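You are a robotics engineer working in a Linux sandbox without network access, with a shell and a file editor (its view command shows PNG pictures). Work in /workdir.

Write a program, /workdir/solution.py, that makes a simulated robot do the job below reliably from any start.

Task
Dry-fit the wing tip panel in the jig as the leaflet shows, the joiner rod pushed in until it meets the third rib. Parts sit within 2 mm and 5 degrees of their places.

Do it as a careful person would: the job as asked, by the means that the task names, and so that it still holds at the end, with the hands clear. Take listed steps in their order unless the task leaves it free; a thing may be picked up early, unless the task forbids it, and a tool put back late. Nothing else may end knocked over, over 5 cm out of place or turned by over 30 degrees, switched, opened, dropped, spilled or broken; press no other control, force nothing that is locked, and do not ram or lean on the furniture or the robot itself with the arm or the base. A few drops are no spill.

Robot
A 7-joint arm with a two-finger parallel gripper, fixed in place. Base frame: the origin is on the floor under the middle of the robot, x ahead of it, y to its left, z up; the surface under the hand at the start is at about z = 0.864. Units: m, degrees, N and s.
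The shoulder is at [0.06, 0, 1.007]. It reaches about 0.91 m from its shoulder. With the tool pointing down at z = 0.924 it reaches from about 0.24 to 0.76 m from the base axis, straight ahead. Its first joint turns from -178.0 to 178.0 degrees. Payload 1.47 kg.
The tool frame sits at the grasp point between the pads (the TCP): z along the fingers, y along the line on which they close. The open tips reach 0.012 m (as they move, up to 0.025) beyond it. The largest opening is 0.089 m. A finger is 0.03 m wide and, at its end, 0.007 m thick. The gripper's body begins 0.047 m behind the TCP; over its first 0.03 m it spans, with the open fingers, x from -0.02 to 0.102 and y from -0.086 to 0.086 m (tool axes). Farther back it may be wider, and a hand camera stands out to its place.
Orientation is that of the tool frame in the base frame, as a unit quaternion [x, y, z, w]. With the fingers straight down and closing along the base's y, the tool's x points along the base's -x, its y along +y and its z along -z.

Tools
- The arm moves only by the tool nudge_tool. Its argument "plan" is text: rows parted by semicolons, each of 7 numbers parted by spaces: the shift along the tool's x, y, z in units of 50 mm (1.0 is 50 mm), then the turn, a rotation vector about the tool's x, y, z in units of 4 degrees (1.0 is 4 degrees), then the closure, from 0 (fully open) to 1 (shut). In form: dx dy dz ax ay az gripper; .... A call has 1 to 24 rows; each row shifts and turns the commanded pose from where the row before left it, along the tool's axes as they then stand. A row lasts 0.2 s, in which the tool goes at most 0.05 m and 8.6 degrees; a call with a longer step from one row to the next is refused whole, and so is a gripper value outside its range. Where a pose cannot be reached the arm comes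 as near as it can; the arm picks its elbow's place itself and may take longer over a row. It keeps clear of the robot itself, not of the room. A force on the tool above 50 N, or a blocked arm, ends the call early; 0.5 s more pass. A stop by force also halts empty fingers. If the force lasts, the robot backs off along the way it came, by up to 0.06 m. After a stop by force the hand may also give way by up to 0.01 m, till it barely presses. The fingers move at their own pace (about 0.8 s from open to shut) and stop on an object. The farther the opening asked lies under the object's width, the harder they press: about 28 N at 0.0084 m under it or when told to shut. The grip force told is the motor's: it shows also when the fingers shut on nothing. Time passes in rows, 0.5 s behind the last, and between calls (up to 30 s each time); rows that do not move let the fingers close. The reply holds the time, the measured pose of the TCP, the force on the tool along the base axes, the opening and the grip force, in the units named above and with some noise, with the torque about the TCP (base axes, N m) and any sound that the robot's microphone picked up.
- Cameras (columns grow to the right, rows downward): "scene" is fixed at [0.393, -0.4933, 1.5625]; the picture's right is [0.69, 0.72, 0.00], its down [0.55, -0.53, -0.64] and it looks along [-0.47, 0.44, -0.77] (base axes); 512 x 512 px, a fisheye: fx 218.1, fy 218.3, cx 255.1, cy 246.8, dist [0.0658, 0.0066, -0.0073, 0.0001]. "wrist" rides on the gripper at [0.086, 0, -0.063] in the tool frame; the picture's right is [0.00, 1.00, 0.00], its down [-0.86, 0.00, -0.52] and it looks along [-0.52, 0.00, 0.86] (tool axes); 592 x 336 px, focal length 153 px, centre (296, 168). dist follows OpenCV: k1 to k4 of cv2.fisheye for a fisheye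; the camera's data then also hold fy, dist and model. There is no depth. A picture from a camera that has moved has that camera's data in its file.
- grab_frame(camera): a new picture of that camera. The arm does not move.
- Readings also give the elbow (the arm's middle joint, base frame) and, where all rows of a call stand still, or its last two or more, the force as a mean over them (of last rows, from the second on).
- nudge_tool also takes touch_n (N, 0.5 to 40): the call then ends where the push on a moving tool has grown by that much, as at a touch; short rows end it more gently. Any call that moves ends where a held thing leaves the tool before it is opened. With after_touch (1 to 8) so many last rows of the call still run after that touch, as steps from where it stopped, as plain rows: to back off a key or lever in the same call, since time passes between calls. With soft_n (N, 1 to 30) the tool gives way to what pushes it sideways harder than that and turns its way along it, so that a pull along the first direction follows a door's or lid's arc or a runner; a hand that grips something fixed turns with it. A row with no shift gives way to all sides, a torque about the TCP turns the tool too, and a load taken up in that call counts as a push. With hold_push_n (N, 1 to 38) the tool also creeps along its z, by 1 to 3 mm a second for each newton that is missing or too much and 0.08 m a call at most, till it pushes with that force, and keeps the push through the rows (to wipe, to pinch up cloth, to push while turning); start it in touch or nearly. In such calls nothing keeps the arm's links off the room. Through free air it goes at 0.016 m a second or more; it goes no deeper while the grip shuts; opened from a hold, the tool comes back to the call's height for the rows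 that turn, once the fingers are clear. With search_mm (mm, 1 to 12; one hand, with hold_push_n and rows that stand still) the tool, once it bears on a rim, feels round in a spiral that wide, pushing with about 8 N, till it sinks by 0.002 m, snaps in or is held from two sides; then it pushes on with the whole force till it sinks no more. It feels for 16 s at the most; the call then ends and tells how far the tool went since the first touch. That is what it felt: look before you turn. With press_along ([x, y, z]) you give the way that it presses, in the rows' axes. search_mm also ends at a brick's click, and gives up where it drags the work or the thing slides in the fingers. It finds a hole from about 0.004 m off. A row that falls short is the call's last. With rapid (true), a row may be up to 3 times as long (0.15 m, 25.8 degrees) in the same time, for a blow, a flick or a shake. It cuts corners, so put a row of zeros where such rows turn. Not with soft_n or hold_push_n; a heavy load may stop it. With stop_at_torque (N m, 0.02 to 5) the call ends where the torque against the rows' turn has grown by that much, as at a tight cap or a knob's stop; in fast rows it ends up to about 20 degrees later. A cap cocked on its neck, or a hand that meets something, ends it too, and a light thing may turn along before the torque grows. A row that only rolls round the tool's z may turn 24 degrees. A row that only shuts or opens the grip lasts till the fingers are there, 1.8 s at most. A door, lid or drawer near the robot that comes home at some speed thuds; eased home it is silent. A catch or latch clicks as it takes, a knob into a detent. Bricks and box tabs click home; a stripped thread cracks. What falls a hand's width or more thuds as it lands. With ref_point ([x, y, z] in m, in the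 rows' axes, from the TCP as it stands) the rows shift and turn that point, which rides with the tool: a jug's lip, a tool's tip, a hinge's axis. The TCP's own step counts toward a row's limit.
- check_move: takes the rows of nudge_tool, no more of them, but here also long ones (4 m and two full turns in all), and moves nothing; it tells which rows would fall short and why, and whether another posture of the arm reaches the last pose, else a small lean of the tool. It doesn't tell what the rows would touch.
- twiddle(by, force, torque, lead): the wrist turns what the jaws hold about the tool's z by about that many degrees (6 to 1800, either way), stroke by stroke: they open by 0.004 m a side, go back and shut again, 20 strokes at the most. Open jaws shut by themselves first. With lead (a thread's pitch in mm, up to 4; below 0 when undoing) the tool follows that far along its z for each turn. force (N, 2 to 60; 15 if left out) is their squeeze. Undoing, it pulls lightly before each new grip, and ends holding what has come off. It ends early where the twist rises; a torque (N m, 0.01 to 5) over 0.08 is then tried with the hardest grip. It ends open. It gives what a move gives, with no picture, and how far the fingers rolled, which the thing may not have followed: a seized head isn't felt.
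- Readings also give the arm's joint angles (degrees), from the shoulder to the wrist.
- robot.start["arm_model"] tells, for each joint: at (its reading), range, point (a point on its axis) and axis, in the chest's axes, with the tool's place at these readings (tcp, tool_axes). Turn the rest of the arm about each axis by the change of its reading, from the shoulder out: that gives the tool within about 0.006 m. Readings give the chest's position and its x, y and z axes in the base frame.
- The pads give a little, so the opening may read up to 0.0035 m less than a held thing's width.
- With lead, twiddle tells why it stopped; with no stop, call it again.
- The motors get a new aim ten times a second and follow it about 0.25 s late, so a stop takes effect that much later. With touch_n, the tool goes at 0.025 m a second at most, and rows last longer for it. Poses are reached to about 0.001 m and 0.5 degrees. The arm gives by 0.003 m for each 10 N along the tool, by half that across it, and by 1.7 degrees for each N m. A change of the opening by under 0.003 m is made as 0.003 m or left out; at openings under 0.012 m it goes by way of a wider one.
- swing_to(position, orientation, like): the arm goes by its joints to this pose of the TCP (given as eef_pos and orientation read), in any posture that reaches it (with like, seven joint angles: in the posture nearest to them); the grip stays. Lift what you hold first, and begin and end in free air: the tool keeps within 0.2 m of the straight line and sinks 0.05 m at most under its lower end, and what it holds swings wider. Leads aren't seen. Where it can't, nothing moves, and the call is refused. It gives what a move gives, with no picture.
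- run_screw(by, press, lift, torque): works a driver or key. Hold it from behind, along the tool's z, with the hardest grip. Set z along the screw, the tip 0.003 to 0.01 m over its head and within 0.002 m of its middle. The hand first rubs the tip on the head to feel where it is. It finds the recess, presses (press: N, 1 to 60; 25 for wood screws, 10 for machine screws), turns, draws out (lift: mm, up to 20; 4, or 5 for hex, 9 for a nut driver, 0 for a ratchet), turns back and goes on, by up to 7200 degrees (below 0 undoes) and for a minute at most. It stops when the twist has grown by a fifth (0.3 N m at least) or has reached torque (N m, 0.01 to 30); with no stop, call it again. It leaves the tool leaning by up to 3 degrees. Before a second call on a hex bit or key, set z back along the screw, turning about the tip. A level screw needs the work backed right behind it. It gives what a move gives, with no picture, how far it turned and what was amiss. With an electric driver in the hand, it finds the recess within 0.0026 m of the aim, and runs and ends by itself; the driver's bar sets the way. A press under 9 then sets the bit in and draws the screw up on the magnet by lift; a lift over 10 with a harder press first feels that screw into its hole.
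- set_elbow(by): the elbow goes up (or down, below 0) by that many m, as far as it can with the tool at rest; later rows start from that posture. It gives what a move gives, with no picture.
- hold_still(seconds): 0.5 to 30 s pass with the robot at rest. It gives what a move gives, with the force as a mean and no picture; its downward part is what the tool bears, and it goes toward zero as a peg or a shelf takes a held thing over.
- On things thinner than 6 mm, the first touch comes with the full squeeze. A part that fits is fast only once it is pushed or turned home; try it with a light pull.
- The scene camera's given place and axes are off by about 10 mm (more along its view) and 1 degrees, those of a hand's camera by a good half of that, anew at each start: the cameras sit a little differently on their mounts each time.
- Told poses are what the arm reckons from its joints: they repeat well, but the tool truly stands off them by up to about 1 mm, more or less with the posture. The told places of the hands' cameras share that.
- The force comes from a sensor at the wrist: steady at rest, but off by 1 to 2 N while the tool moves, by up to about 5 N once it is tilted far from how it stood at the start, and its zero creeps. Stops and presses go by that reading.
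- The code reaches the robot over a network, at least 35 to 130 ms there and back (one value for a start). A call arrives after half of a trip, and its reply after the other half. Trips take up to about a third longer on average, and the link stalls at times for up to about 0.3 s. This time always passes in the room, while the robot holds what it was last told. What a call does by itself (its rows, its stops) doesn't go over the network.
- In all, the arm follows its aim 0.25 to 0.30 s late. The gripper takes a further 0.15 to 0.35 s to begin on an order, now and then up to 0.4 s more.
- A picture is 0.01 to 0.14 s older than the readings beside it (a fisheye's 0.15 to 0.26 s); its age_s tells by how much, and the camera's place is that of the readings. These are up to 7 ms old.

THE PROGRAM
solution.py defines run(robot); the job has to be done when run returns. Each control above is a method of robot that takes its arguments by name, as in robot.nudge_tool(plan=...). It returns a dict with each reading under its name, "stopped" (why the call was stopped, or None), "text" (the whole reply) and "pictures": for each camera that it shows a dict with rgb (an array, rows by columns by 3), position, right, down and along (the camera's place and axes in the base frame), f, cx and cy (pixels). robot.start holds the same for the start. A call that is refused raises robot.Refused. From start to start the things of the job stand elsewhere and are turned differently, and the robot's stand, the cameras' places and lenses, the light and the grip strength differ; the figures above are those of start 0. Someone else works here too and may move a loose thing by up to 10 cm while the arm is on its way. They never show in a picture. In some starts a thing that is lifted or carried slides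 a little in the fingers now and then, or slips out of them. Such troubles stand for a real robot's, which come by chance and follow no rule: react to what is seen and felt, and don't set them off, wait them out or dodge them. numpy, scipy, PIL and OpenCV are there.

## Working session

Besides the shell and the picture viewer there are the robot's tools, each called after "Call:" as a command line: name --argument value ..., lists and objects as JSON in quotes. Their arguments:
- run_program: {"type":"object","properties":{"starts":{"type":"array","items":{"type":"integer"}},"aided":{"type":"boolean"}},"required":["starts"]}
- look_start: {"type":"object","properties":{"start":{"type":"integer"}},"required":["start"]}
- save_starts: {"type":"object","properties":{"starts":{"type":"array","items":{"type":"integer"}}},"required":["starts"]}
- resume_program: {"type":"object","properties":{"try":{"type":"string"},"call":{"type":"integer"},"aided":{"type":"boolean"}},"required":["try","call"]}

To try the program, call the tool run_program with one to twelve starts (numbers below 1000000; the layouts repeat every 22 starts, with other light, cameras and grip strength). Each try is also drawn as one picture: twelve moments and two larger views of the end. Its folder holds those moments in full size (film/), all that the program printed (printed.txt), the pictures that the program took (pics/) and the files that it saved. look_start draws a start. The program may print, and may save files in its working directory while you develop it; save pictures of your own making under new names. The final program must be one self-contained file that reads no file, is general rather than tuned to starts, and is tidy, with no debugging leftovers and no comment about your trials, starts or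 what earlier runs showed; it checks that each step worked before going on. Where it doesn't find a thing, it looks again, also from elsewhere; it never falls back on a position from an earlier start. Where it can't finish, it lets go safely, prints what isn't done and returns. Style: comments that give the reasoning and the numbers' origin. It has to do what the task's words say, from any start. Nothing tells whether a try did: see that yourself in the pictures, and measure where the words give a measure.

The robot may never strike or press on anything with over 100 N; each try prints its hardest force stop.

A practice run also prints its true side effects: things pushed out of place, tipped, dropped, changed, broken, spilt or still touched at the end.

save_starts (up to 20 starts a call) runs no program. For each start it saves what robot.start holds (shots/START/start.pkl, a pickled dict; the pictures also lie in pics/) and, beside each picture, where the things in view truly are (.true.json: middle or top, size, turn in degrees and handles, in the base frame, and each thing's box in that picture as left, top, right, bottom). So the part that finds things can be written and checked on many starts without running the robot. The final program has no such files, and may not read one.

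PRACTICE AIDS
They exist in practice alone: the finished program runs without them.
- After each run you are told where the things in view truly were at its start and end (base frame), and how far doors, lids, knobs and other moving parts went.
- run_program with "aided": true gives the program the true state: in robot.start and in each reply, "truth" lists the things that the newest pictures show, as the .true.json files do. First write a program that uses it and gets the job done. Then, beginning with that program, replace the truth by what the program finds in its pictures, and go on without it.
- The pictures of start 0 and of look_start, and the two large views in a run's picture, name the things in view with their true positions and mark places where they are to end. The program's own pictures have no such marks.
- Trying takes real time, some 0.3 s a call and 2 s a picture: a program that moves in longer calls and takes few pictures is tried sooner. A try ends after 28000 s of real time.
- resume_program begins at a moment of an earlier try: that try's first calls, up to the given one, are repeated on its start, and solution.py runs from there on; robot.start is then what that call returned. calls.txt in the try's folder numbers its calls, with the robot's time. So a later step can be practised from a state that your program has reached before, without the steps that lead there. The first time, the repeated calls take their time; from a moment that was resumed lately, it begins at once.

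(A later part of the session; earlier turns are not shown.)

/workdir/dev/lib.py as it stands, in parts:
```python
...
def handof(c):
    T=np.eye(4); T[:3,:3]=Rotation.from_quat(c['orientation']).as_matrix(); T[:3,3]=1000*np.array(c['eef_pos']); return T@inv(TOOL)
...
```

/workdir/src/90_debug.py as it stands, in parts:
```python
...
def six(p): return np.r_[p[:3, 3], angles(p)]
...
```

```bash
cd /workdir; cat src/55_recover.py
```

```text
    # ------------------------------------------------------------ bringing back what has strayed

    def surroundings(self):
        """All that is known to stand on the bench."""
        bodies = placed(self.jig, alone(JIG + BUILDING_BOARD) + self.fitted)
        for stand in STANDS:
            if stand.name in self.stands:
                bodies += placed(self.stands[stand.name], self.load(stand))
        return bodies

    def look_over(self, line):
        """Three views that step across a line toward the jig. They keep away from the shelves beyond the tip end
        of the bench, and from the leaflet's ledge."""
        arm, views = self.arm, []
        arm.set_opening(0)
        for aside in np.copysign([0, 40, 80], (inv(line) @ self.jig)[1, 3]):
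            spot = self.jig @ frame(*np.clip(carry(inv(self.jig) @ line, [0, aside, 0])[:2], (-480, -280), (390, 60)))
            arm.travel(leaning(frame(*spot[:2, 3], self.bench + 85, bearing(spot)) @ frame(-40)), self.bench + CLEAR)
            views.append(arm.look())
        return views

    def covered(self, points):
        """Which of these points would meet something on their way straight down from above."""
        met = np.zeros(len(points), bool)
        for body in self.surroundings():
            for prism in body.shape:
                met |= prism.blocks(carry(inv(body.pose), points), np.tile(body.pose[2, :3], (len(points), 1)))
        return met

    def could_rest(self, part, pose):
        """Whether a part could lie like that: not sunk in the bench or in another thing, and with its middle between
        the places where it bears on something. The pictures tell its place to about 3 mm."""
        points, aside = carry(pose, points_on(part.shape)), level(pose @ core_of(part.shape))[:3, 1]
        borne = points[:, 2] < self.bench + 4
        for step in (-3, 0, 3):
            borne |= self.covered(points + step * aside - [0, 0, 4])
        if not borne.any() or points[:, 2].min() < self.bench - 3.5 or self.covered(points + [0, 0, 3]).mean() > 0.15:
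            return False
        footing = cv2.convexHull(points[borne, :2].astype(np.float32))
        return cv2.pointPolygonTest(footing, points[:, :2].mean(axis=0).tolist(), True) > -1.5

    def back_in_place(self, views, part):
        """The part as it is seen in its place. What has dropped on its stand may have shifted that, too.
        The trailing edge lies loose on top, and so tells nothing about the stand."""
        stand, load = part.stand, [body for body in self.load(part.stand) if body.shape is not TRAILING_EDGE]
        rough, _ = comb(views, self.stands[stand.name], load, (8, 8, 0, 0, 0, 4), 1, most=120)
        seen = fit(views, rough, load, (2, 2, 0.5, 0.1, 0.1, 1))
        print('   stand', six(inv(self.stands[stand.name]) @ seen.pose), seen.support)  #D
        if seen.support < 0.55:
            return seen
        self.stands[stand.name] = level(seen.pose, self.bench)
        return self.in_place(views, part, seen.pose)

    def search(self, part, pose):
        """Finds a part that was last at that pose. A find counts for less if it is far from there, or if nothing
        known would hold it up. A clear one scores 0.33 or more; a fainter one is taken when all looks are spent."""
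        core = core_of(part.shape)
        last = level(pose @ core)
        lines = [last @ frame(*move) for move in ((0, 0), (0, 0, 0, 180), (0, 90), (0, -90), (0, 0, 0, 90), (0, 0, 0, -90))]
        lines.insert(1, self.stands[part.stand.name] @ part.stored @ core)
        best, score = None, 0.22
        while lines:
            line = lines.pop(0)
            views = self.look_over(line)
            if part.stand.shape and (seen := self.back_in_place(views, part)).support > 0.6:
                return seen.pose
            known, before = self.surroundings(), score
            for view in views:
                view.overlook(known)
            over_jig = np.all(np.abs((inv(self.jig) @ line)[:2, 3]) < (165, 80))
            for first in range(3):
                for found, clear in seek(views[first:] + views[:first], level(line, self.bench + BOARD * over_jig), part.shape, known):
                    clear *= 1 - 0.25 * ramp(norm((found @ core - last)[:2, 3]), 30, 120)
                    clear *= 1 if self.could_rest(part, found) else 0.6
                    if clear > score:
                        best, score = found, clear
                print('   seek', six(inv(self.jig) @ (pose if best is None else best) @ core), score)  #D
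                if score > 0.45:
                    break
            if best is not None and norm(untwist(inv(line) @ level(best @ core))[[1, 5]]) < 30:
                if score > 0.33:
                    return best
            elif score > before:
                lines.insert(0, level(best @ core))              # a second look, from right over it
        if best is None:
            raise Trouble(f"the {part.name} is nowhere to be seen")
        return best

    def hindrance(self, hand, opening):
        """How much stands in the fingers' way as they come down to that pose and shut. What they would merely
        come to rest on in the last 2.5 mm does not count. The camera's housing has to keep off the leaflet's ledge."""
        profile = [(y, 0) for y in np.arange(8.4, -opening / 2, -2.8)] + [(11.2, 7), (14, 7), (16.8, 20), (19.6, 30)]
        fingers = [(x, side * (opening / 2 + y), z + 2.5) for x in np.linspace(-16.5, 16.5, 12) for side in (1, -1) for y, z in profile]
        overhang = carry(inv(self.jig) @ hand, [(102, -25, 80), (102, 25, 80)])[:, 1].max() - LEDGE
        return self.covered(carry(hand, fingers)).sum() + 10 * max(overhang, 0)

    def roomiest_grip(self, part, pose, line):
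        """The hand's pose and opening across a part that lies along that line, where the fingers find most room.
        A rib's round nose would slip out of them and its tail's tip would turn, so they keep off the ends."""
        points, grips = carry(inv(line) @ pose, points_on(part.shape)), []
        reach = np.copysign(size_of(part.shape)[0] / 2 - 17, (inv(line) @ pose @ core_of(part.shape))[0, 0])
        for play, depth, x in product((12, 8), (14, 7), sorted(reach * np.linspace(-0.5, 1, 19), key=abs)):
            section = points[np.abs(points[:, 0] - x) < 16]
            low, high = section.min(axis=0), section.max(axis=0)
            z = max(low[2] - 0.7, high[2] - depth, self.bench + 0.7 - line[2, 3])
            grips.append((leaning(unwound(line @ frame(x, (low[1] + high[1]) / 2, z))), high[1] - low[1] + play))
        return min(grips, key=lambda grip: self.hindrance(*grip))

    def pin_down(self, part, line):
        """Sets the shut fingertips on the middle of a part that lies on its side. Tells how much higher it is than it seemed."""
        arm = self.arm
        top = size_of(part.shape)[1] / 2 - tip_height(0)
        hands = (leaning(unwound(line @ frame(0, y, top, yaw))) for yaw in (0, 90) for y in (0, 4, -4, 8, -8))
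        hand = min(hands, key=lambda hand: self.hindrance(hand, 0))
        arm.set_opening(0)
        arm.travel(leaning(above(hand, 15)), self.bench + CLEAR)
        arm.touch(above(hand, -8), 1.5)
        print('   pinned', six(inv(hand) @ arm.pose), arm.force)  #D
        return arm.pose[2, 3] - hand[2, 3]

    def drag_clear(self, part, pose, line):
        """Draws the pinned part to where the fingers find room beside it, if they do not as it lies. Gives the shift.
        The part follows the fingertips for about two thirds of their way."""
        arm = self.arm

        def crowding(move):
            shift, stroke = (line @ frame(*share * move) @ inv(line) for share in (1, 1.4))
            return (self.hindrance(*self.roomiest_grip(part, shift @ pose, shift @ line)) + self.hindrance(stroke @ arm.pose, 0)
                    + self.covered(carry(above(shift @ pose, 2.5), points_on(part.shape))).sum())

        moves = np.array(list(product((0, 15, -15, 30, -30), (0, 6, -6, 12, -12))))
        move = min(sorted(moves, key=norm), key=crowding)
        if move.any():
            arm.follow(arm.way_to(line @ frame(*1.4 * move) @ inv(line) @ arm.aim, 3), hold_push_n=3)
            print('   drag', move, crowding(move), six(inv(line) @ arm.pose), arm.force, arm.reply['stopped'])  #D
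        self.withdraw()
        return move

    def set_down(self, goal, held, moves=()):
        """Brings the frame that the hand holds down to the goal and lets go."""
        arm = self.arm
        arm.travel(above(goal, 20) @ inv(held), self.bench + CLEAR)
        self.seat(goal, held, moves, 3, beyond=5)
        self.release(arm.opening + 9)

    def set_aside(self):
        """Brings the hand clear; what it holds is first set down right where it is."""
        arm = self.arm
        if arm.part:
            arm.hold(None)
            arm.feel(above(arm.aim, self.bench - arm.aim[2, 3]), 2)
        self.release(arm.opening + 9)

    def stow(self):
        """Sets the held part down in its place on its stand, and gives that place. The tip block's is from then on
        the floor of the emptied rib holder, which is free and within easy reach."""
        arm, part = self.arm, self.arm.part
        if part is BLOCK:
            rests = (self.stands[RIBS.name] @ frame(0, -6, 7.7, yaw) for yaw in (90, -90))
            self.stands[BARE.name] = max(rests, key=lambda pose: (inv(self.jig) @ pose @ inv(arm.held))[0, 0])
        goal = self.stands[part.stand.name] @ part.stored
        if part.shape in (SPAR, TOP_SPAR, DOWEL, ROD):           # these are the same either way round
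            goal = min((goal, goal @ frame(yaw=180)), key=lambda goal: abs(wrist_turn(goal @ inv(arm.held))))
        core = core_of(part.shape)
        self.set_down(goal @ core, arm.held @ core, [1.5 * ACROSS, ROUND, 2.5 * ACROSS])
        self.waiting.append(part)
        return goal

    def prop_rib(self):
        """Leans a rib that is held by its edges on the board's front edge, and pushes its foot toward the board,
        which raises it. Gives a frame on that edge, with y pointing over the board, and the rib's pose."""
        arm, core, slope = self.arm, core_of(RIB), 35
        # The fingertips' plane runs through the edge. The lower finger, 7.5 mm thick, all but touches the bench as
        # it opens, so that the foot cannot skid away.
        opening = arm.opening + 6
        down = (BOARD - 0.5) / np.sin(np.radians(slope)) - 7.5 - opening / 2
        crown_up = frame(yaw=0 if arm.held[1, 2] > 0 else 180)
        lying = crown_up @ arm.held @ core
        letting_go = frame(roll=slope) @ frame(-lying[0, 3], -down) @ crown_up
        # The fingers push with their narrow side, which is flat all the way up, and pass over the stick rest's floor.
        pushing = frame(0, -42, 4 - BOARD, 90)

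        def crowding(edge):
            return (self.hindrance(edge @ letting_go, opening) + self.hindrance(edge @ pushing, 0)
                    + self.hindrance(edge @ frame(0, -2, 0.7), 14)
                    + self.covered(carry(above(edge @ letting_go @ arm.held, 2), points_on(RIB))).sum())

        edge = min((self.jig @ frame(x, FRONT_EDGE) for x in sorted(range(-90, 91, 5), key=abs)), key=crowding)
        arm.travel(above(edge @ letting_go, 15), self.bench + CLEAR)
        arm.feel(edge @ letting_go, 2, 3)
        print('   prop', six(inv(self.jig) @ edge), crowding(edge), bool(arm.reply['stopped']), six(inv(edge @ letting_go) @ arm.pose), arm.force)  #D
        self.release(opening)

        arm.set_opening(0)
        arm.travel(leaning(unwound(edge @ pushing)), self.bench + CLEAR)
        # The fingers rise with the foot, lest it jam, and leave the rib leaning by 15 degrees.
        for y, z in ((11, 0), (9.8, 3)):
            arm.follow(arm.way_to(edge @ frame(0, y, z) @ inv(edge) @ arm.aim, 1.5))
        print('   pushed', bool(arm.reply['stopped']), six(inv(edge) @ arm.pose), arm.force)  #D
        arm.follow([edge @ frame(0, -3) @ inv(edge) @ arm.aim])
        self.withdraw()
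        return edge, edge @ frame(0, -2, 13.5 - BOARD, 180 * round(angles(lying)[0] / 180)) @ inv(core)

    def prop_spar(self):
        """Lays the spar, which is held by its edges, on the clamps, clear of the root post. Between two of them one finger
        pushes it back till its foot tips onto the plan, and the other then pushes the foot in. Gives as prop_rib does."""
        arm, held = self.arm, self.arm.held @ core_of(SPAR)
        edge = self.jig @ frame(35, SPAR_Y + 11, 8.8, 180)
        self.set_down(edge @ frame(0, 3, 1.5), frame(*held[:3, 3], 0 if held[1, 2] > 0 else 180))
        arm.set_opening(30)
        arm.travel(leaning(unwound(edge @ frame(0, 3, -8))), self.bench + CLEAR)
        arm.grip(21)
        start = arm.aim
        for y in (-6.5, 2, -1):
            arm.feel(edge @ frame(0, y) @ inv(edge) @ start, 12, 2)
            print('   pushed', bool(arm.reply['stopped']), six(inv(edge) @ arm.pose), arm.force)  #D
        return edge, edge @ frame(0, -2, -8.8)

    def take_by_faces(self, part):
        """Changes from a grip on the edges of a rib or the spar to one on its faces. Tells where the part was left."""
        edge, pose = self.prop_rib() if part.shape is RIB else self.prop_spar()
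        grips = ((leaning(unwound(edge @ frame(x, -2, 0.7 if part.shape is RIB else -4))), opening)
                 for opening in (22, 16) for x in (0, 8, -8, 16, -16, 24, -24))
        grip, opening = min(grips, key=lambda grip: self.hindrance(*grip))
        self.close_on(grip, opening)
        if self.arm.fits(part.width):
            self.lift(part, inv(self.arm.pose) @ pose)
        else:
            self.release(opening)
        return pose

    def tip_over(self, hinge, turn):
        """Sets the held tip block down in the rib holder, on the edge that lies at hinge in the hand, and turned
        so far that it falls on its next face when the fingers are drawn back."""
        arm, goal = self.arm, self.stands[RIBS.name] @ frame(0, 8, 7.7, 180)
        # Leaning so far the wrist may be stretched straight, and then falls short by a few mm that do not matter here.
        with suppress(Trouble):
            arm.go(above(goal, 12) @ frame(roll=-turn) @ inv(hinge))
        arm.feel(above(goal, -6) @ frame(roll=-turn) @ inv(hinge), 2, 3)
        print('   hinge', six(inv(goal) @ arm.pose @ hinge))  #D
        arm.hold(None)
        arm.grip(arm.opening + 9)
        arm.follow(arm.way_to(arm.aim @ frame(z=30), 3))
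        self.withdraw()

    def stand_up(self, line, side):
        """Stands the tip block up from its side. The hand takes it leaning 18 degrees one way and ends leaning 40
        the other, which is past the 47 degrees at which the block tips onto its underside."""
        arm, (_, thickness, height) = self.arm, size_of(TIP_BLOCK)
        # One fingertip meets the crown low down, and the other pad the far upper edge, 30 mm from it.
        grip = unwound(line @ frame(-20 * side, -height / 2, 6.5 - thickness / 2, roll=18) @ frame(0, 15))
        self.close_on(grip, 40)
        if 25 < arm.opening < 33:
            arm.hold(BLOCK, inv(grip) @ line @ inv(core_of(TIP_BLOCK)))
            arm.go(above(arm.aim, 12), 8)
            self.tip_over(inv(grip) @ line @ frame(0, height / 2, -thickness / 2), 58)
        else:
            self.release(40)

    def bring_back(self, part, pose):
        """The next move that brings a strayed part nearer to its place. Tells about where it lies then."""
        arm, core = self.arm, core_of(part.shape)
        yaw, pitch, roll = angles(pose @ core)
        upright = frame(*(pose @ core)[:3, 3], yaw, pitch)
        # The line runs along the part, in the sense that has a fallen part's top on its right.
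        side = 1 if roll > 0 else -1
        line, flat = upright @ frame(yaw=90 - 90 * side), 70 < abs(roll) < 135
        if part is BLOCK:
            # A fallen tip block is first laid on the floor of the emptied rib holder, and turned up there.
            bed = self.stands[RIBS.name] @ frame(0, -6, 7.7 + part.width / 2, 180)
            print('   off the bed', six(inv(bed) @ line), roll)  #D
            if flat and np.all(np.abs(untwist(inv(bed) @ line)[[0, 1, 2, 5]]) < (30, 8, 4, 10)):
                self.stand_up(level(line), side)
                return pose
        line = level(line)
        if flat:
            # The pictures tell its height and roll too roughly for a grip on 3 mm of edge.
            higher = self.pin_down(part, line)
            pose, line = above(frame(*line[:3, 3], yaw, pitch, 90 * side) @ inv(core), higher), above(line, higher)
            move = self.drag_clear(part, pose, line) if abs(higher) < 6 else np.zeros(2)
            if move.any() or abs(higher) >= 6:
                return line @ frame(*move) @ inv(line) @ pose
        grip, opening = self.roomiest_grip(part, pose, line)
        print('   grab', six(inv(line) @ grip), opening, self.hindrance(grip, opening))  #D
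        self.close_on(grip, opening, 0 if flat else 2.5)
        if arm.closure < 1 or arm.opening < (6 if flat else 1.5):
            self.release(opening)
            return pose
        # The jaws centre the part, and so make its place between them as it was seen.
        grip = above(grip, arm.pose[2, 3] - grip[2, 3])
        if part is BLOCK:
            self.lift(part, inv(grip) @ pose)
            if abs(roll) < 135:
                self.set_down(bed, inv(grip) @ line)
            else:
                # From its back it tips onto its side at 31 degrees.
                arm.travel(above(bed, 25) @ inv(line) @ grip, self.bench + CLEAR)
                self.tip_over(inv(grip) @ line @ frame(0, *size_of(TIP_BLOCK)[1:] / (2, -2)), 40)
            return bed @ inv(line) @ pose
        if part.shape in (RIB, SPAR) and not arm.fits(part.width):
            self.lift(part, inv(grip) @ pose)
            pose = self.take_by_faces(part)
        else:
            self.lift(part, inv(grip) @ upright @ inv(core))
        return self.stow() if arm.part else pose

    def recover(self, part, pose):
        """Brings a part that has dropped or been moved back onto its stand. Gives its pose there."""
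        core, length = core_of(part.shape), size_of(part.shape)[0]
        for _ in range(8):
            self.waiting = [other for other in self.waiting if other is not part]
            pose = self.search(part, pose)
            if part is BLOCK:
                self.stands[BARE.name] = level(pose)
            ends = carry(inv(self.stands[part.stand.name] @ part.stored @ core) @ pose @ core, np.outer((1, -1), (length / 2, 0, 0)))
            if pose[2, 2] > 0.97 and np.all(np.abs(ends) < (length / 2 + 11, 2.5, 2.5)):
                self.waiting.append(part)
                return level(pose)
            try:
                pose = self.bring_back(part, pose)
            except Dropped as drop:
                print('DROPPED again', drop)  #D
                pose = drop.pose
            except Trouble:
                print('TROUBLE', traceback.format_exc())  #D
                pose = self.arm.pose @ self.arm.held if self.arm.part else pose
                self.set_aside()
        raise Trouble(f"the {part.name} could not be brought back")
```

```bash
cd /workdir; ls runs | tail -30; cat runs/045_start103/notes.txt | grep -v elbow | cut -c1-200 | tail -80
```

```text
039_start78
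039_start79
039_start80
039_start81
039_start82
039_start83
039_start84
039_start85
040_start86
040_start87
040_start88
040_start89
040_start90
040_start91
040_start92
040_start93
041_start88
042_start90
043_start90
044_start93
045_start100
045_start101
045_start102
045_start103
045_start94
045_start95
045_start96
045_start97
045_start98
045_start99
KEEP rib4 t 841.4
rib 4 of the holder stand [-0.21 -0.02 -0.24 -0.07 -0.02 -0.19] 0.87
   part [-0.27  0.01  0.09  0.07 -0.08  0.03] 0.92
   grip 3.1 [ 0.  -0.4  0. ] [ 0.69 -0.18 -0.31  0.19  0.12  0.15]
   in hand [ 0.51  0.06  0.34  0.02 -0.2   0.09] 0.97 3.1 jig [-0.34 -0.28 -0.29  0.03 -0.06  0.03]
   slot [-0.32 -0.12 -0.34] 0.92 notch [ 0.29 -0.54 -0.61] 0.83
    down True 0.5 [ 0.01 -0.26  0.48  2.17 -0.14 -0.01] [ 0.21 -0.21  0.2 ]
    down True 2.1 [ 0.18 -0.59 -0.11  1.29 -0.16  0.05] [-0.14 -0.    0.9 ]
   press (75, 45, 11.7)
    down True -1.5 [ 0.04  0.57 -1.53  0.16  0.07 -0.06] [ 0.35 -0.07  0.3 ]
   press (75, -28, 26.9)
    down True -1.3 [-0.36 -0.11 -1.33  0.16  0.07 -0.06] [-0.14 -0.28  0.5 ]
   heights [-1.5 -1.3]
KEEP rib5 t 887.6
rib 6 of the holder stand [-0.22  0.1  -0.5   0.02  0.17 -0.26] 0.83
   part [-0.03 -0.11  0.02  0.19  0.07  0.02] 0.9
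   grip 3.1 [ 0.3 -0.1 -0.5] [-0.03  0.21 -0.23 -0.18 -0.1   0.05]
   in hand [0.18 0.03 0.61 0.05 0.01 0.13] 1.0 3.1 jig [-0.36 -0.26 -0.56  0.08  0.01  0.03]
   slot [ 0.37 -0.1  -0.36] 0.89 notch [ 0.29 -0.65 -0.6 ] 0.86
    down True 7.2 [ 0.    0.09  7.22  2.37 -0.14 -0.23] [ 0.21  0.07 -0.4 ]
      sweep [0.  2.5 0.  0.  0.  0. ] [np.float64(-0.5)] [ 0.42  0.28 -0.3 ]
    down True 1.7 [ 0.11 -0.26  1.72  2.37 -0.15 -0.13] [ 0.64  0.92 -0.4 ]
    down True 0.5 [-0.13 -0.51 -0.45  0.55 -0.01 -0.2 ] [0.21 0.49 1.6 ]
   press (125, 45, 11.7)
    down True -1.5 [ 0.07  0.18 -1.53  0.05  0.01  0.09] [0.49 0.07 0.2 ]
   press (125, -28, 26.9)
    down True -1.4 [ 0.58  0.14 -1.43  0.05  0.01  0.09] [ 0.07 -0.21  0.3 ]
   heights [-1.5 -1.4]
KEEP rib6 t 942.6
   spotted tip block []
   spotted tip block []
   spotted tip block []
   spotted tip block [0.26 0.3  0.3  0.31 1.   1.  ]
   flips 0.79
tip block stand [-0.04  2.45 -1.04  0.07  0.08 -0.05] 1.0
   part [ 0.01  0.01 -0.03  0.    0.03  0.07] 1.0
   grip 19.5 [ 0.3 -0.2  0.1] [ 0.62 -0.09 -0.25  0.    0.02 -0.22]
    down True -1.9 [ 0.04 -0.41 -1.87  0.02  0.    0.03] [-0.01 -0.22  0.3 ]
   flips 0.9
tip block stand [-0.09  0.28 -0.55 -0.14  0.   -0.13] 0.95
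   part [ 0.04  0.   -0.    0.    0.27  0.01] 0.98
   grip 19.5 [ 0.6 -0.2  0. ] [ 0.13 -0.35  0.17 -0.02 -0.16 -0.04]
   in hand [ 0.09  0.15  0.8  -0.11  0.8  -0.01] 0.9 19.5 jig [-0.39 -0.24  0.05 -0.07 -0.04  0.02]
    down True 6.9 [-0.49  0.19  6.94 -0.13 -0.21 -0.2 ] [ 0.64  0.35 -0.1 ]
   press (145, -28, 26.9)
    down True -1.4 [ 0.08  0.18 -1.43 -0.02 -0.13 -0.03] [ 0.92  0.07 -0.3 ]
   press (145, 45, 11.7)
    down True -1.3 [-0.03 -0.4  -1.32 -0.17 -0.06 -0.03] [0.42 0.28 0.5 ]
   heights [-1.4 -1.3]
KEEP block t 1054.8
leading edge dowel stand [ 0.25  0.47 -0.17  0.12 -0.07  0.3 ] 0.68
   part [ 0.98 -0.24 -0.37 -0.27  0.24  0.  ] 0.55
   grip 5.7 [ 0.6 -0.1 -0.1] [-0.14  0.36 -0.09  0.07  0.07 -0.19]
   in hand [-0.16 -0.08 -0.41 -0.   -0.48  0.6 ] 0.69 6.0 jig [ 0.06 -0.27  0.16  0.02 -0.06 -0.01]
    down True 1.1 [-0.11  0.11  1.08 -0.05 -0.21  0.09] [0.35 0.21 0.9 ]
   press (-100, -78, 15.6)
    down True -0.4 [-0.58  0.26 -0.42 -0.2   0.27  0.26] [0.14 0.42 0.8 ]
   press (100, -78, 15.6)
    down True -1.3 [-0.61 -0.25 -1.32 -0.2   0.27  0.26] [0.78 0.07 0.4 ]
   heights [-0.4 -1.3]
   press (145, -28, 26.9)
    down True -1.3 [ 0.16 -0.03 -1.33 -0.02 -0.14  0.07] [0.92 0.35 0.  ]
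   press (125, 45, 11.7)
    down True -1.2 [-0.36 -0.06 -1.23 -0.02 -0.14  0.07] [0.49 0.07 0.4 ]
   press (75, 45, 11.7)
    down True 5.2 [-0.29  0.63  5.17 -0.02 -0.14  0.07] [0.42 0.28 0.  ]
      sweep [1.5 0.  0.  0.  0.  0. ] [] [0.07 0.35 2.5 ]
    down True 5.2 [ 0.33 -0.19  5.17  0.03 -0.24  0.06] [0.71 0.28 1.8 ]
      sweep [2.5 0.  0.  0.  0.  0. ] [] [0.35 0.78 2.4 ]
    down True 5.3 [ 0.54  0.02  5.27  0.03 -0.24  0.06] [0.64 0.35 1.4 ]
      sweep [4. 0. 0. 0. 0. 0.] [] [-0.71  1.27  2.1 ]
    down True 5.4 [-1.06 -0.14  5.37 -0.02 -0.14  0.07] [-0.5   0.64  1.7 ]
Traceback (most recent call last):
  File "solution.py", line 1743, in run
    elif step.part in (NOSE, JOINER_ROD): job.press_again(done[1:], 1)
                                          ~~~~~~~~~~~~~~~^^^^^^^^^^^^^
  File "solution.py", line 1598, in press_again
    raise Trouble(f"the {step.part.name} has come out of its place")
<run_path>.Trouble: the rib 4 of the holder has come out of its place
```

```bash
cd /workdir; cat dev/track.py; cat exp/e5.py exp/e8.py; cat src/90_debug.py
```

```text
# track.py RUN START name-part jigx t0 t1: hand and the named parts near that jig x, whenever they change
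exec(open('/workdir/dev/lib.py').read())
L=runlog(int(sys.argv[1]),int(sys.argv[2])); J=L['jig']; yaw=angles(J)[0]; t0,t1=map(float,sys.argv[3:5]); want=[a.split('@') for a in sys.argv[5:]]; last=None
for c in L['calls']:
    if not t0<=c['t']<=t1: continue
    out=[]
    for w in want:
        T=[(carry(inv(J),1000*np.array(t['centre'])),t) for t in c['truth'] or [] if w[0] in t['name']]
        if len(w)>1: T=[e for e in T if abs(e[0][0]-float(w[1]))<15 and abs(e[0][1])<90]
        out+=[np.r_[p,(wrap(t['yaw']-yaw)+90)%180-90,t['tilt']] for p,t in T[:1]]
    now=np.concatenate(out) if out else np.zeros(1)
    if last is None or len(now)!=len(last) or np.abs(now-last).max()>1.2:
        last=now; print(c['t'],' '.join(f'{x:.1f}' for x in six(inv(J)@handof(c))[:3]),'w',round(1000*c['grip_width'],1),'F',' '.join(f'{x:.1f}' for x in J[:3,:3].T@c['contact_force']),'S' if c['stopped'] else '','|',' | '.join(' '.join(f'{x:.1f}' for x in o) for o in out))
def run(robot):
    quiet()
    job = restore(robot, RESUME[0] + f'/state_{RESUME[1]}.pkl') if RESUME else Job(robot); arm = job.arm
    try:
        if not RESUME: job.survey(); keep(job, 'survey')
        LOG['jig'] = job.jig; done = []; drops(job) if 'drops' in globals() else 0
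        for name, step in zip(NAMES, leaflet(job)):
            if len(done) >= len(job.fitted):
                if not job.install(step): print('PRESS AGAIN'); job.press_again(done[1:], 2)
                elif step.part in (NOSE, JOINER_ROD): job.press_again(done[1:], 1)
                keep(job, name)
            done.append(step)
            if name == globals().get('LAST'): break
        else: job.stand_back(); print('FINAL'); builtins.print('finished')
    except Exception as e: print(traceback.format_exc()); builtins.print(repr(e))
    dump()
def drops(job):
    random.seed(int(job.white.sum() * 1e6))
    todo = list(DROP) if isinstance(DROP, (list, tuple)) else random.sample(NAMES, DROP); print('WILL DROP', todo)
    lift = job.lift
    def bad(part, held):
        name = NAMES[len(job.fitted)]
        if name not in todo: return lift(part, held)
        todo.remove(name); arm = job.arm; u = random.uniform; arm.hold(part, held)
        arm.go(leaning(above(arm.aim, 25)), 8)
        thin = part.width < 4
        arm.go(leaning(above(arm.aim, u(5, 25)) @ frame(u(-4, 4), u(-6, 6) if thin else u(-2, 2), 0, u(-4, 4), 0, u(-12, 12) * (thin or part is BLOCK))), 8)
        arm.hold(None); arm.grip(part.width + 14); arm.closure = 1; arm.part, arm.held, arm.width = part, held, part.width
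        arm.rise(job.bench + CLEAR); arm.grip(0)
    job.lift = bad


# ---------------------------------------------------------------- debug
import pickle, os, time, traceback, builtins, random
np.set_printoptions(precision=2, suppress=True, linewidth=200)
LOG = dict(views=[], calls=[], searches=[])
def six(p): return np.r_[p[:3, 3], angles(p)]
_look = Arm.look
def look(self):
    got = {}; grab = self.robot.grab_frame
    class R:
        def grab_frame(s, **k): got.update(grab(**k)); return got
    robot, self.robot = self.robot, R()
    try: v = _look(self)
    finally: self.robot = robot
    c = self.camera
    LOG['views'].append(dict(hand=v.hand, opening=self.opening, mount=c.mount, focal=c.focal, centre=c.centre, told=c.told, call=len(LOG['calls']), truth=got.get('truth'), t=got.get('t')))
    v.number = len(LOG['views']) - 1
    return v
Arm.look = look
_note = Arm.note
def note(self, reply):
    _note(self, reply)
    LOG['calls'].append({k: reply.get(k) for k in ('t', 'eef_pos', 'orientation', 'contact_force', 'torque', 'grip_width', 'grasp_force', 'joint angles', 'stopped', 'text', 'truth')})
Arm.note = note
def dump(): pickle.dump(LOG, open('log.pkl', 'wb'))
def state(job):
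    return dict(jig=job.jig, bench=job.bench, white=job.white, stands=dict(job.stands), waiting=[p.name for p in job.waiting],
              fitted=[([p.name for p in PARTS if p.shape is b.shape][0], b.pose) for b in job.fitted], mount=job.arm.camera.mount, told=job.arm.camera.told,
              focal=job.arm.camera.focal, centre=job.arm.camera.centre, aim=job.arm.aim, closure=job.arm.closure, extra=getattr(job, 'extra', None))
def keep(job, name):
    pickle.dump(state(job), open(f'state_{name}.pkl', 'wb')); print('KEEP', name, 't', job.arm.reply['t'])
def restore(robot, path):
    st = pickle.load(open('/workdir/runs/' + path, 'rb')); job = Job.__new__(Job); arm = job.arm = Arm.__new__(Arm)
    arm.robot = robot; arm.hold(None); arm.closure = st['closure']; arm.note(robot.start); arm.aim = st['aim']
    c = arm.camera = Camera.__new__(Camera); c.mount, c.told, c.focal, c.centre = st['mount'], st['told'], st['focal'], st['centre']
    job.jig, job.bench, job.white, job.stands, job.extra = st['jig'], st['bench'], st['white'], st['stands'], st['extra']
    job.waiting = [p for p in PARTS if p.name in st['waiting']]
    job.fitted = [Body([p.shape for p in PARTS if p.name == n][0], pose) for n, pose in st['fitted']]
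    arm.square_up(); return job
def quiet():
    out = open('notes.txt', 'w')
    def say(*a): builtins.print(*[round(float(x), 2) if isinstance(x, (float, np.floating)) else x for x in a], file=out, flush=True)
    globals()['print'] = say
_sort = Job.sort_ribs
def sort_ribs(job):
    if not getattr(job, 'extra', None): job.extra = [p.name for p in _sort(job)]; print(job.extra)
    return [[p for p in PARTS if p.name == n][0] for n in job.extra]
Job.sort_ribs = sort_ribs
_over = Job.look_over
def look_over(job, line):
    LOG['searches'].append(dict(state(job), line=line, first=len(LOG['views']))); print('  look over', six(inv(job.jig) @ line), 't', job.arm.reply['t'], 'search', len(LOG['searches']) - 1)
    return _over(job, line)
Job.look_over = look_over
NAMES = 'spar edge rib1 rib2 rib3 rib4 rib5 rib6 block nose cap rod'.split()
```

```bash
cd /workdir; python3 dev/track.py 45 103 880 1200 'outer rib@75' 'outer rib@25' 'trailing' | cut -c1-200; ls runs/045_start103 runs/045_start103/film; tail -5 runs/045_start103/printed.txt
```

```text
880.6 74.9 -20.9 58.4 w 0.0 F 0.3 -0.1 0.1  | 74.0 -9.6 12.7 0.0 0.0 | 24.5 -9.6 12.7 0.0 0.0 | -0.9 72.4 3.7 0.0 0.0
1072.9 -49.7 -74.3 30.4 w 6.0 F 0.8 -0.2 0.2  | 74.0 -9.6 17.7 4.0 11.0 | 24.5 -9.6 12.7 0.0 2.0 | -0.9 72.4 3.7 0.0 0.0
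1073.8 -49.6 -74.9 22.5 w 6.0 F 0.4 0.8 0.4  | 74.0 -11.0 18.7 4.0 11.0 | 24.5 -9.6 13.7 0.0 2.0 | -0.9 72.4 3.7 0.0 0.0
1075.7 -50.1 -74.3 9.8 w 6.0 F 0.4 0.2 0.9 S | 74.0 -11.0 19.7 4.0 10.0 | 24.5 -9.6 17.7 0.0 5.0 | -0.9 72.4 3.7 0.0 0.0
1077.3 -50.1 -74.2 9.8 w 16.9 F 0.5 0.1 -0.2  | 73.3 -10.3 16.7 3.0 3.0 | 24.5 -9.6 12.7 0.0 0.0 | -0.9 72.4 3.7 0.0 0.0
1085.3 -100.6 -70.7 15.8 w 0.0 F 0.1 0.4 0.8 S | 73.3 -10.3 16.7 3.0 3.0 | 24.5 -8.2 12.7 0.0 0.0 | -0.9 72.4 3.7 0.0 0.0
1093.9 99.4 -71.2 14.9 w 0.0 F 0.8 0.1 0.4 S | 74.0 -9.6 18.7 3.0 6.0 | 25.2 -8.9 14.7 0.0 1.0 | -0.9 72.4 3.7 0.0 0.0
1095.1 99.7 -71.7 39.9 w 0.0 F 0.6 0.0 -0.2  | 74.0 -9.6 16.7 3.0 3.0 | 24.5 -8.2 12.7 0.0 0.0 | -0.9 72.4 3.7 0.0 0.0
1117.0 74.9 51.6 17.6 w 0.0 F -0.1 0.9 1.7  | 74.0 -11.0 16.7 3.0 4.0 | 24.5 -9.6 12.7 0.0 0.0 | -0.9 72.4 3.7 0.0 1.0
1118.4 76.1 51.9 17.5 w 0.0 F -0.4 0.7 2.4  | 74.7 -10.3 16.7 2.0 7.0 | 24.5 -9.6 12.7 0.0 0.0 | -0.9 72.4 3.7 0.0 0.0
1119.8 75.0 52.0 17.4 w 0.0 F 0.8 -0.1 2.8  | 73.3 -10.3 16.7 2.0 3.0 | 24.5 -9.6 12.7 0.0 0.0 | -0.9 72.4 3.7 0.0 0.0
1124.0 77.1 51.7 17.3 w 0.0 F -0.6 0.9 1.9  | 74.7 -10.3 16.7 1.0 7.0 | 24.5 -9.6 12.7 0.0 0.0 | -0.2 73.1 3.7 0.0 0.0
1125.4 74.4 52.0 17.4 w 0.0 F 1.9 0.2 2.2  | 73.3 -10.3 16.7 2.0 6.0 | 24.5 -9.6 12.7 0.0 2.0 | -0.9 72.4 3.7 0.0 0.0
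1126.4 74.8 52.0 17.5 w 0.0 F 0.4 0.8 2.4  | 73.3 -10.3 16.7 2.0 4.0 | 24.5 -9.6 12.7 0.0 0.0 | -0.9 72.4 3.7 0.0 1.0
1129.5 78.2 51.8 17.6 w 0.0 F -1.0 1.3 2.5  | 74.7 -10.3 16.7 1.0 4.0 | 24.5 -9.6 12.7 0.0 1.0 | -0.2 73.1 3.7 0.0 0.0
1130.9 72.7 52.0 17.5 w 0.0 F 1.6 1.1 1.9  | 72.6 -11.0 16.7 2.0 6.0 | 24.5 -9.6 12.7 0.0 1.0 | -0.9 72.4 3.7 0.0 0.0
1131.9 73.3 52.0 17.5 w 0.0 F -0.7 1.3 2.1  | 73.3 -10.3 16.7 2.0 4.0 | 24.5 -9.6 12.7 0.0 1.0 | -0.9 72.4 3.7 0.0 0.0
runs/045_start103:
calls.txt
film
film.png
log.pkl
notes.txt
pics
printed.txt
solution.py
state_block.pkl
state_edge.pkl
state_rib1.pkl
state_rib2.pkl
state_rib3.pkl
state_rib4.pkl
state_rib5.pkl
state_rib6.pkl
state_spar.pkl
state_survey.pkl

runs/045_start103/film:
00_0s.png
01_46s.png
02_87s.png
03_125s.png
04_177s.png
05_245s.png
06_329s.png
07_493s.png
08_684s.png
09_846s.png
10_990s.png
11_1136s.png
Trouble('the rib 4 of the holder has come out of its place')
```

```bash
cd /workdir; cat > dev/every.py <<'EOF'
# every.py RUN START t0 t1 part@x ...: as track, but every call
src=open('/workdir/dev/track.py').read().replace('np.abs(now-last).max()>1.2','True').replace("six(inv(J)@handof(c))[:3]","six(inv(J)@handof(c))")
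exec(src)
EOF
python3 dev/every.py 45 103 1050 1080 'outer rib@75' 'dowel' | cut -c1-200; cat runs/045_start103/calls.txt | awk '$2>1060 && $2<1078' | cut -c1-250
```

```text
1051.1 145.0 51.6 11.0 180.0 0.1 -11.8 w 0.0 F 0.4 0.3 0.5 S | 74.0 -9.6 12.7 0.0 0.0 | -19.3 -221.8 2.7 1.0 13.0
1053.1 144.9 51.5 35.8 180.0 0.1 -12.0 w 0.0 F 0.6 0.2 -0.6  | 74.0 -9.6 12.7 0.0 0.0 | -19.3 -221.8 2.7 1.0 13.0
1053.9 144.9 51.5 35.9 180.0 0.1 -12.0 w 0.0 F 0.6 0.1 -0.6  | 74.0 -9.6 12.7 0.0 0.0 | -19.3 -221.8 2.7 1.0 13.0
1054.8 144.8 51.5 58.8 180.0 0.1 -12.0 w 0.0 F 0.4 0.1 -0.4  | 74.0 -9.6 12.7 0.0 0.0 | -19.3 -221.8 2.7 1.0 13.0
1058.0 -58.1 -221.4 59.0 -179.7 0.1 -12.2 w 16.9 F 0.9 0.4 -0.4  | 74.0 -9.6 12.7 0.0 0.0 | -19.3 -221.8 2.7 1.0 13.0
1059.0 -57.6 -220.4 59.3 -179.6 0.1 -12.1 w 16.9 F 0.5 0.2 -0.5  | 74.0 -9.6 12.7 0.0 0.0 | -19.3 -221.8 2.7 1.0 13.0
1060.2 -57.7 -220.5 43.8 -179.6 0.1 -12.1 w 16.9 F 0.6 0.2 -0.6  | 74.0 -9.6 12.7 0.0 0.0 | -19.3 -221.8 2.7 1.0 13.0
1062.7 -56.6 -220.8 42.8 -179.7 0.1 -12.1 w 16.9 F 0.8 0.1 -0.5  | 74.0 -9.6 12.7 0.0 0.0 | -19.3 -221.8 2.7 1.0 13.0
1064.0 -56.9 -221.5 25.6 -179.6 0.1 -12.2 w 16.9 F 0.8 0.2 -0.1  | 74.0 -9.6 12.7 0.0 0.0 | -19.3 -221.8 2.7 1.0 13.0
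1065.8 -56.6 -221.6 -2.9 -179.7 0.1 -12.1 w 16.9 F 0.6 0.3 -0.3  | 74.0 -9.6 12.7 0.0 0.0 | -19.3 -221.8 2.7 1.0 13.0
1067.6 -56.6 -221.6 -2.8 -179.7 0.1 -12.2 w 5.7 F 0.5 0.4 -0.1  | 74.0 -9.6 12.7 0.0 0.0 | -19.3 -221.8 2.7 0.0 14.0
1068.9 -56.7 -221.4 22.1 -179.7 0.1 -12.2 w 5.7 F 0.5 0.4 -0.4  | 74.0 -9.6 12.7 0.0 0.0 | -19.3 -221.8 27.7 0.0 14.0
1069.7 -56.9 -221.7 58.6 -179.7 0.1 -12.2 w 6.0 F 0.6 0.1 -0.3  | 74.0 -9.6 12.7 0.0 0.0 | -20.7 -218.9 49.7 4.0 21.0
1071.2 -50.0 -73.4 57.8 -179.9 0.1 -0.1 w 6.0 F 0.3 0.0 -0.4  | 74.0 -9.6 12.7 0.0 0.0 | -12.9 -72.6 48.7 0.0 31.0
1072.9 -49.7 -74.3 30.4 180.0 0.1 -0.0 w 6.0 F 0.8 -0.2 0.2  | 74.0 -9.6 17.7 4.0 11.0 | -11.5 -74.0 26.7 0.0 27.0
1073.8 -49.6 -74.9 22.5 179.6 0.8 -0.1 w 6.0 F 0.4 0.8 0.4  | 74.0 -11.0 18.7 4.0 11.0 | -11.5 -74.0 20.7 0.0 26.0
1075.7 -50.1 -74.3 9.8 179.5 0.8 0.1 w 6.0 F 0.4 0.2 0.9 S | 74.0 -11.0 19.7 4.0 10.0 | -11.5 -74.0 12.7 0.0 26.0
1077.3 -50.1 -74.2 9.8 179.5 0.8 0.1 w 16.9 F 0.5 0.1 -0.2  | 73.3 -10.3 16.7 3.0 3.0 | -12.2 -73.3 12.7 0.0 30.0
1078.5 -49.9 -74.5 34.8 179.5 0.8 -0.1 w 16.9 F 0.7 0.3 -0.6  | 73.3 -10.3 16.7 3.0 3.0 | -12.2 -73.3 12.7 0.0 30.0
1079.3 -49.9 -74.5 34.4 179.5 0.8 0.1 w 16.9 F 0.7 0.4 -0.6  | 73.3 -10.3 16.7 3.0 3.0 | -12.2 -73.3 12.7 0.0 30.0
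667 1060.2 s nudge_tool
668 1060.3 s grab_frame
669 1062.7 s nudge_tool
670 1064.0 s nudge_tool
671 1065.8 s nudge_tool
672 1067.6 s nudge_tool
673 1068.9 s nudge_tool
674 1069.7 s nudge_tool
675 1071.2 s nudge_tool
676 1072.9 s nudge_tool
677 1072.9 s grab_frame
678 1073.8 s nudge_tool
679 1075.7 s nudge_tool
680 1077.3 s nudge_tool
```

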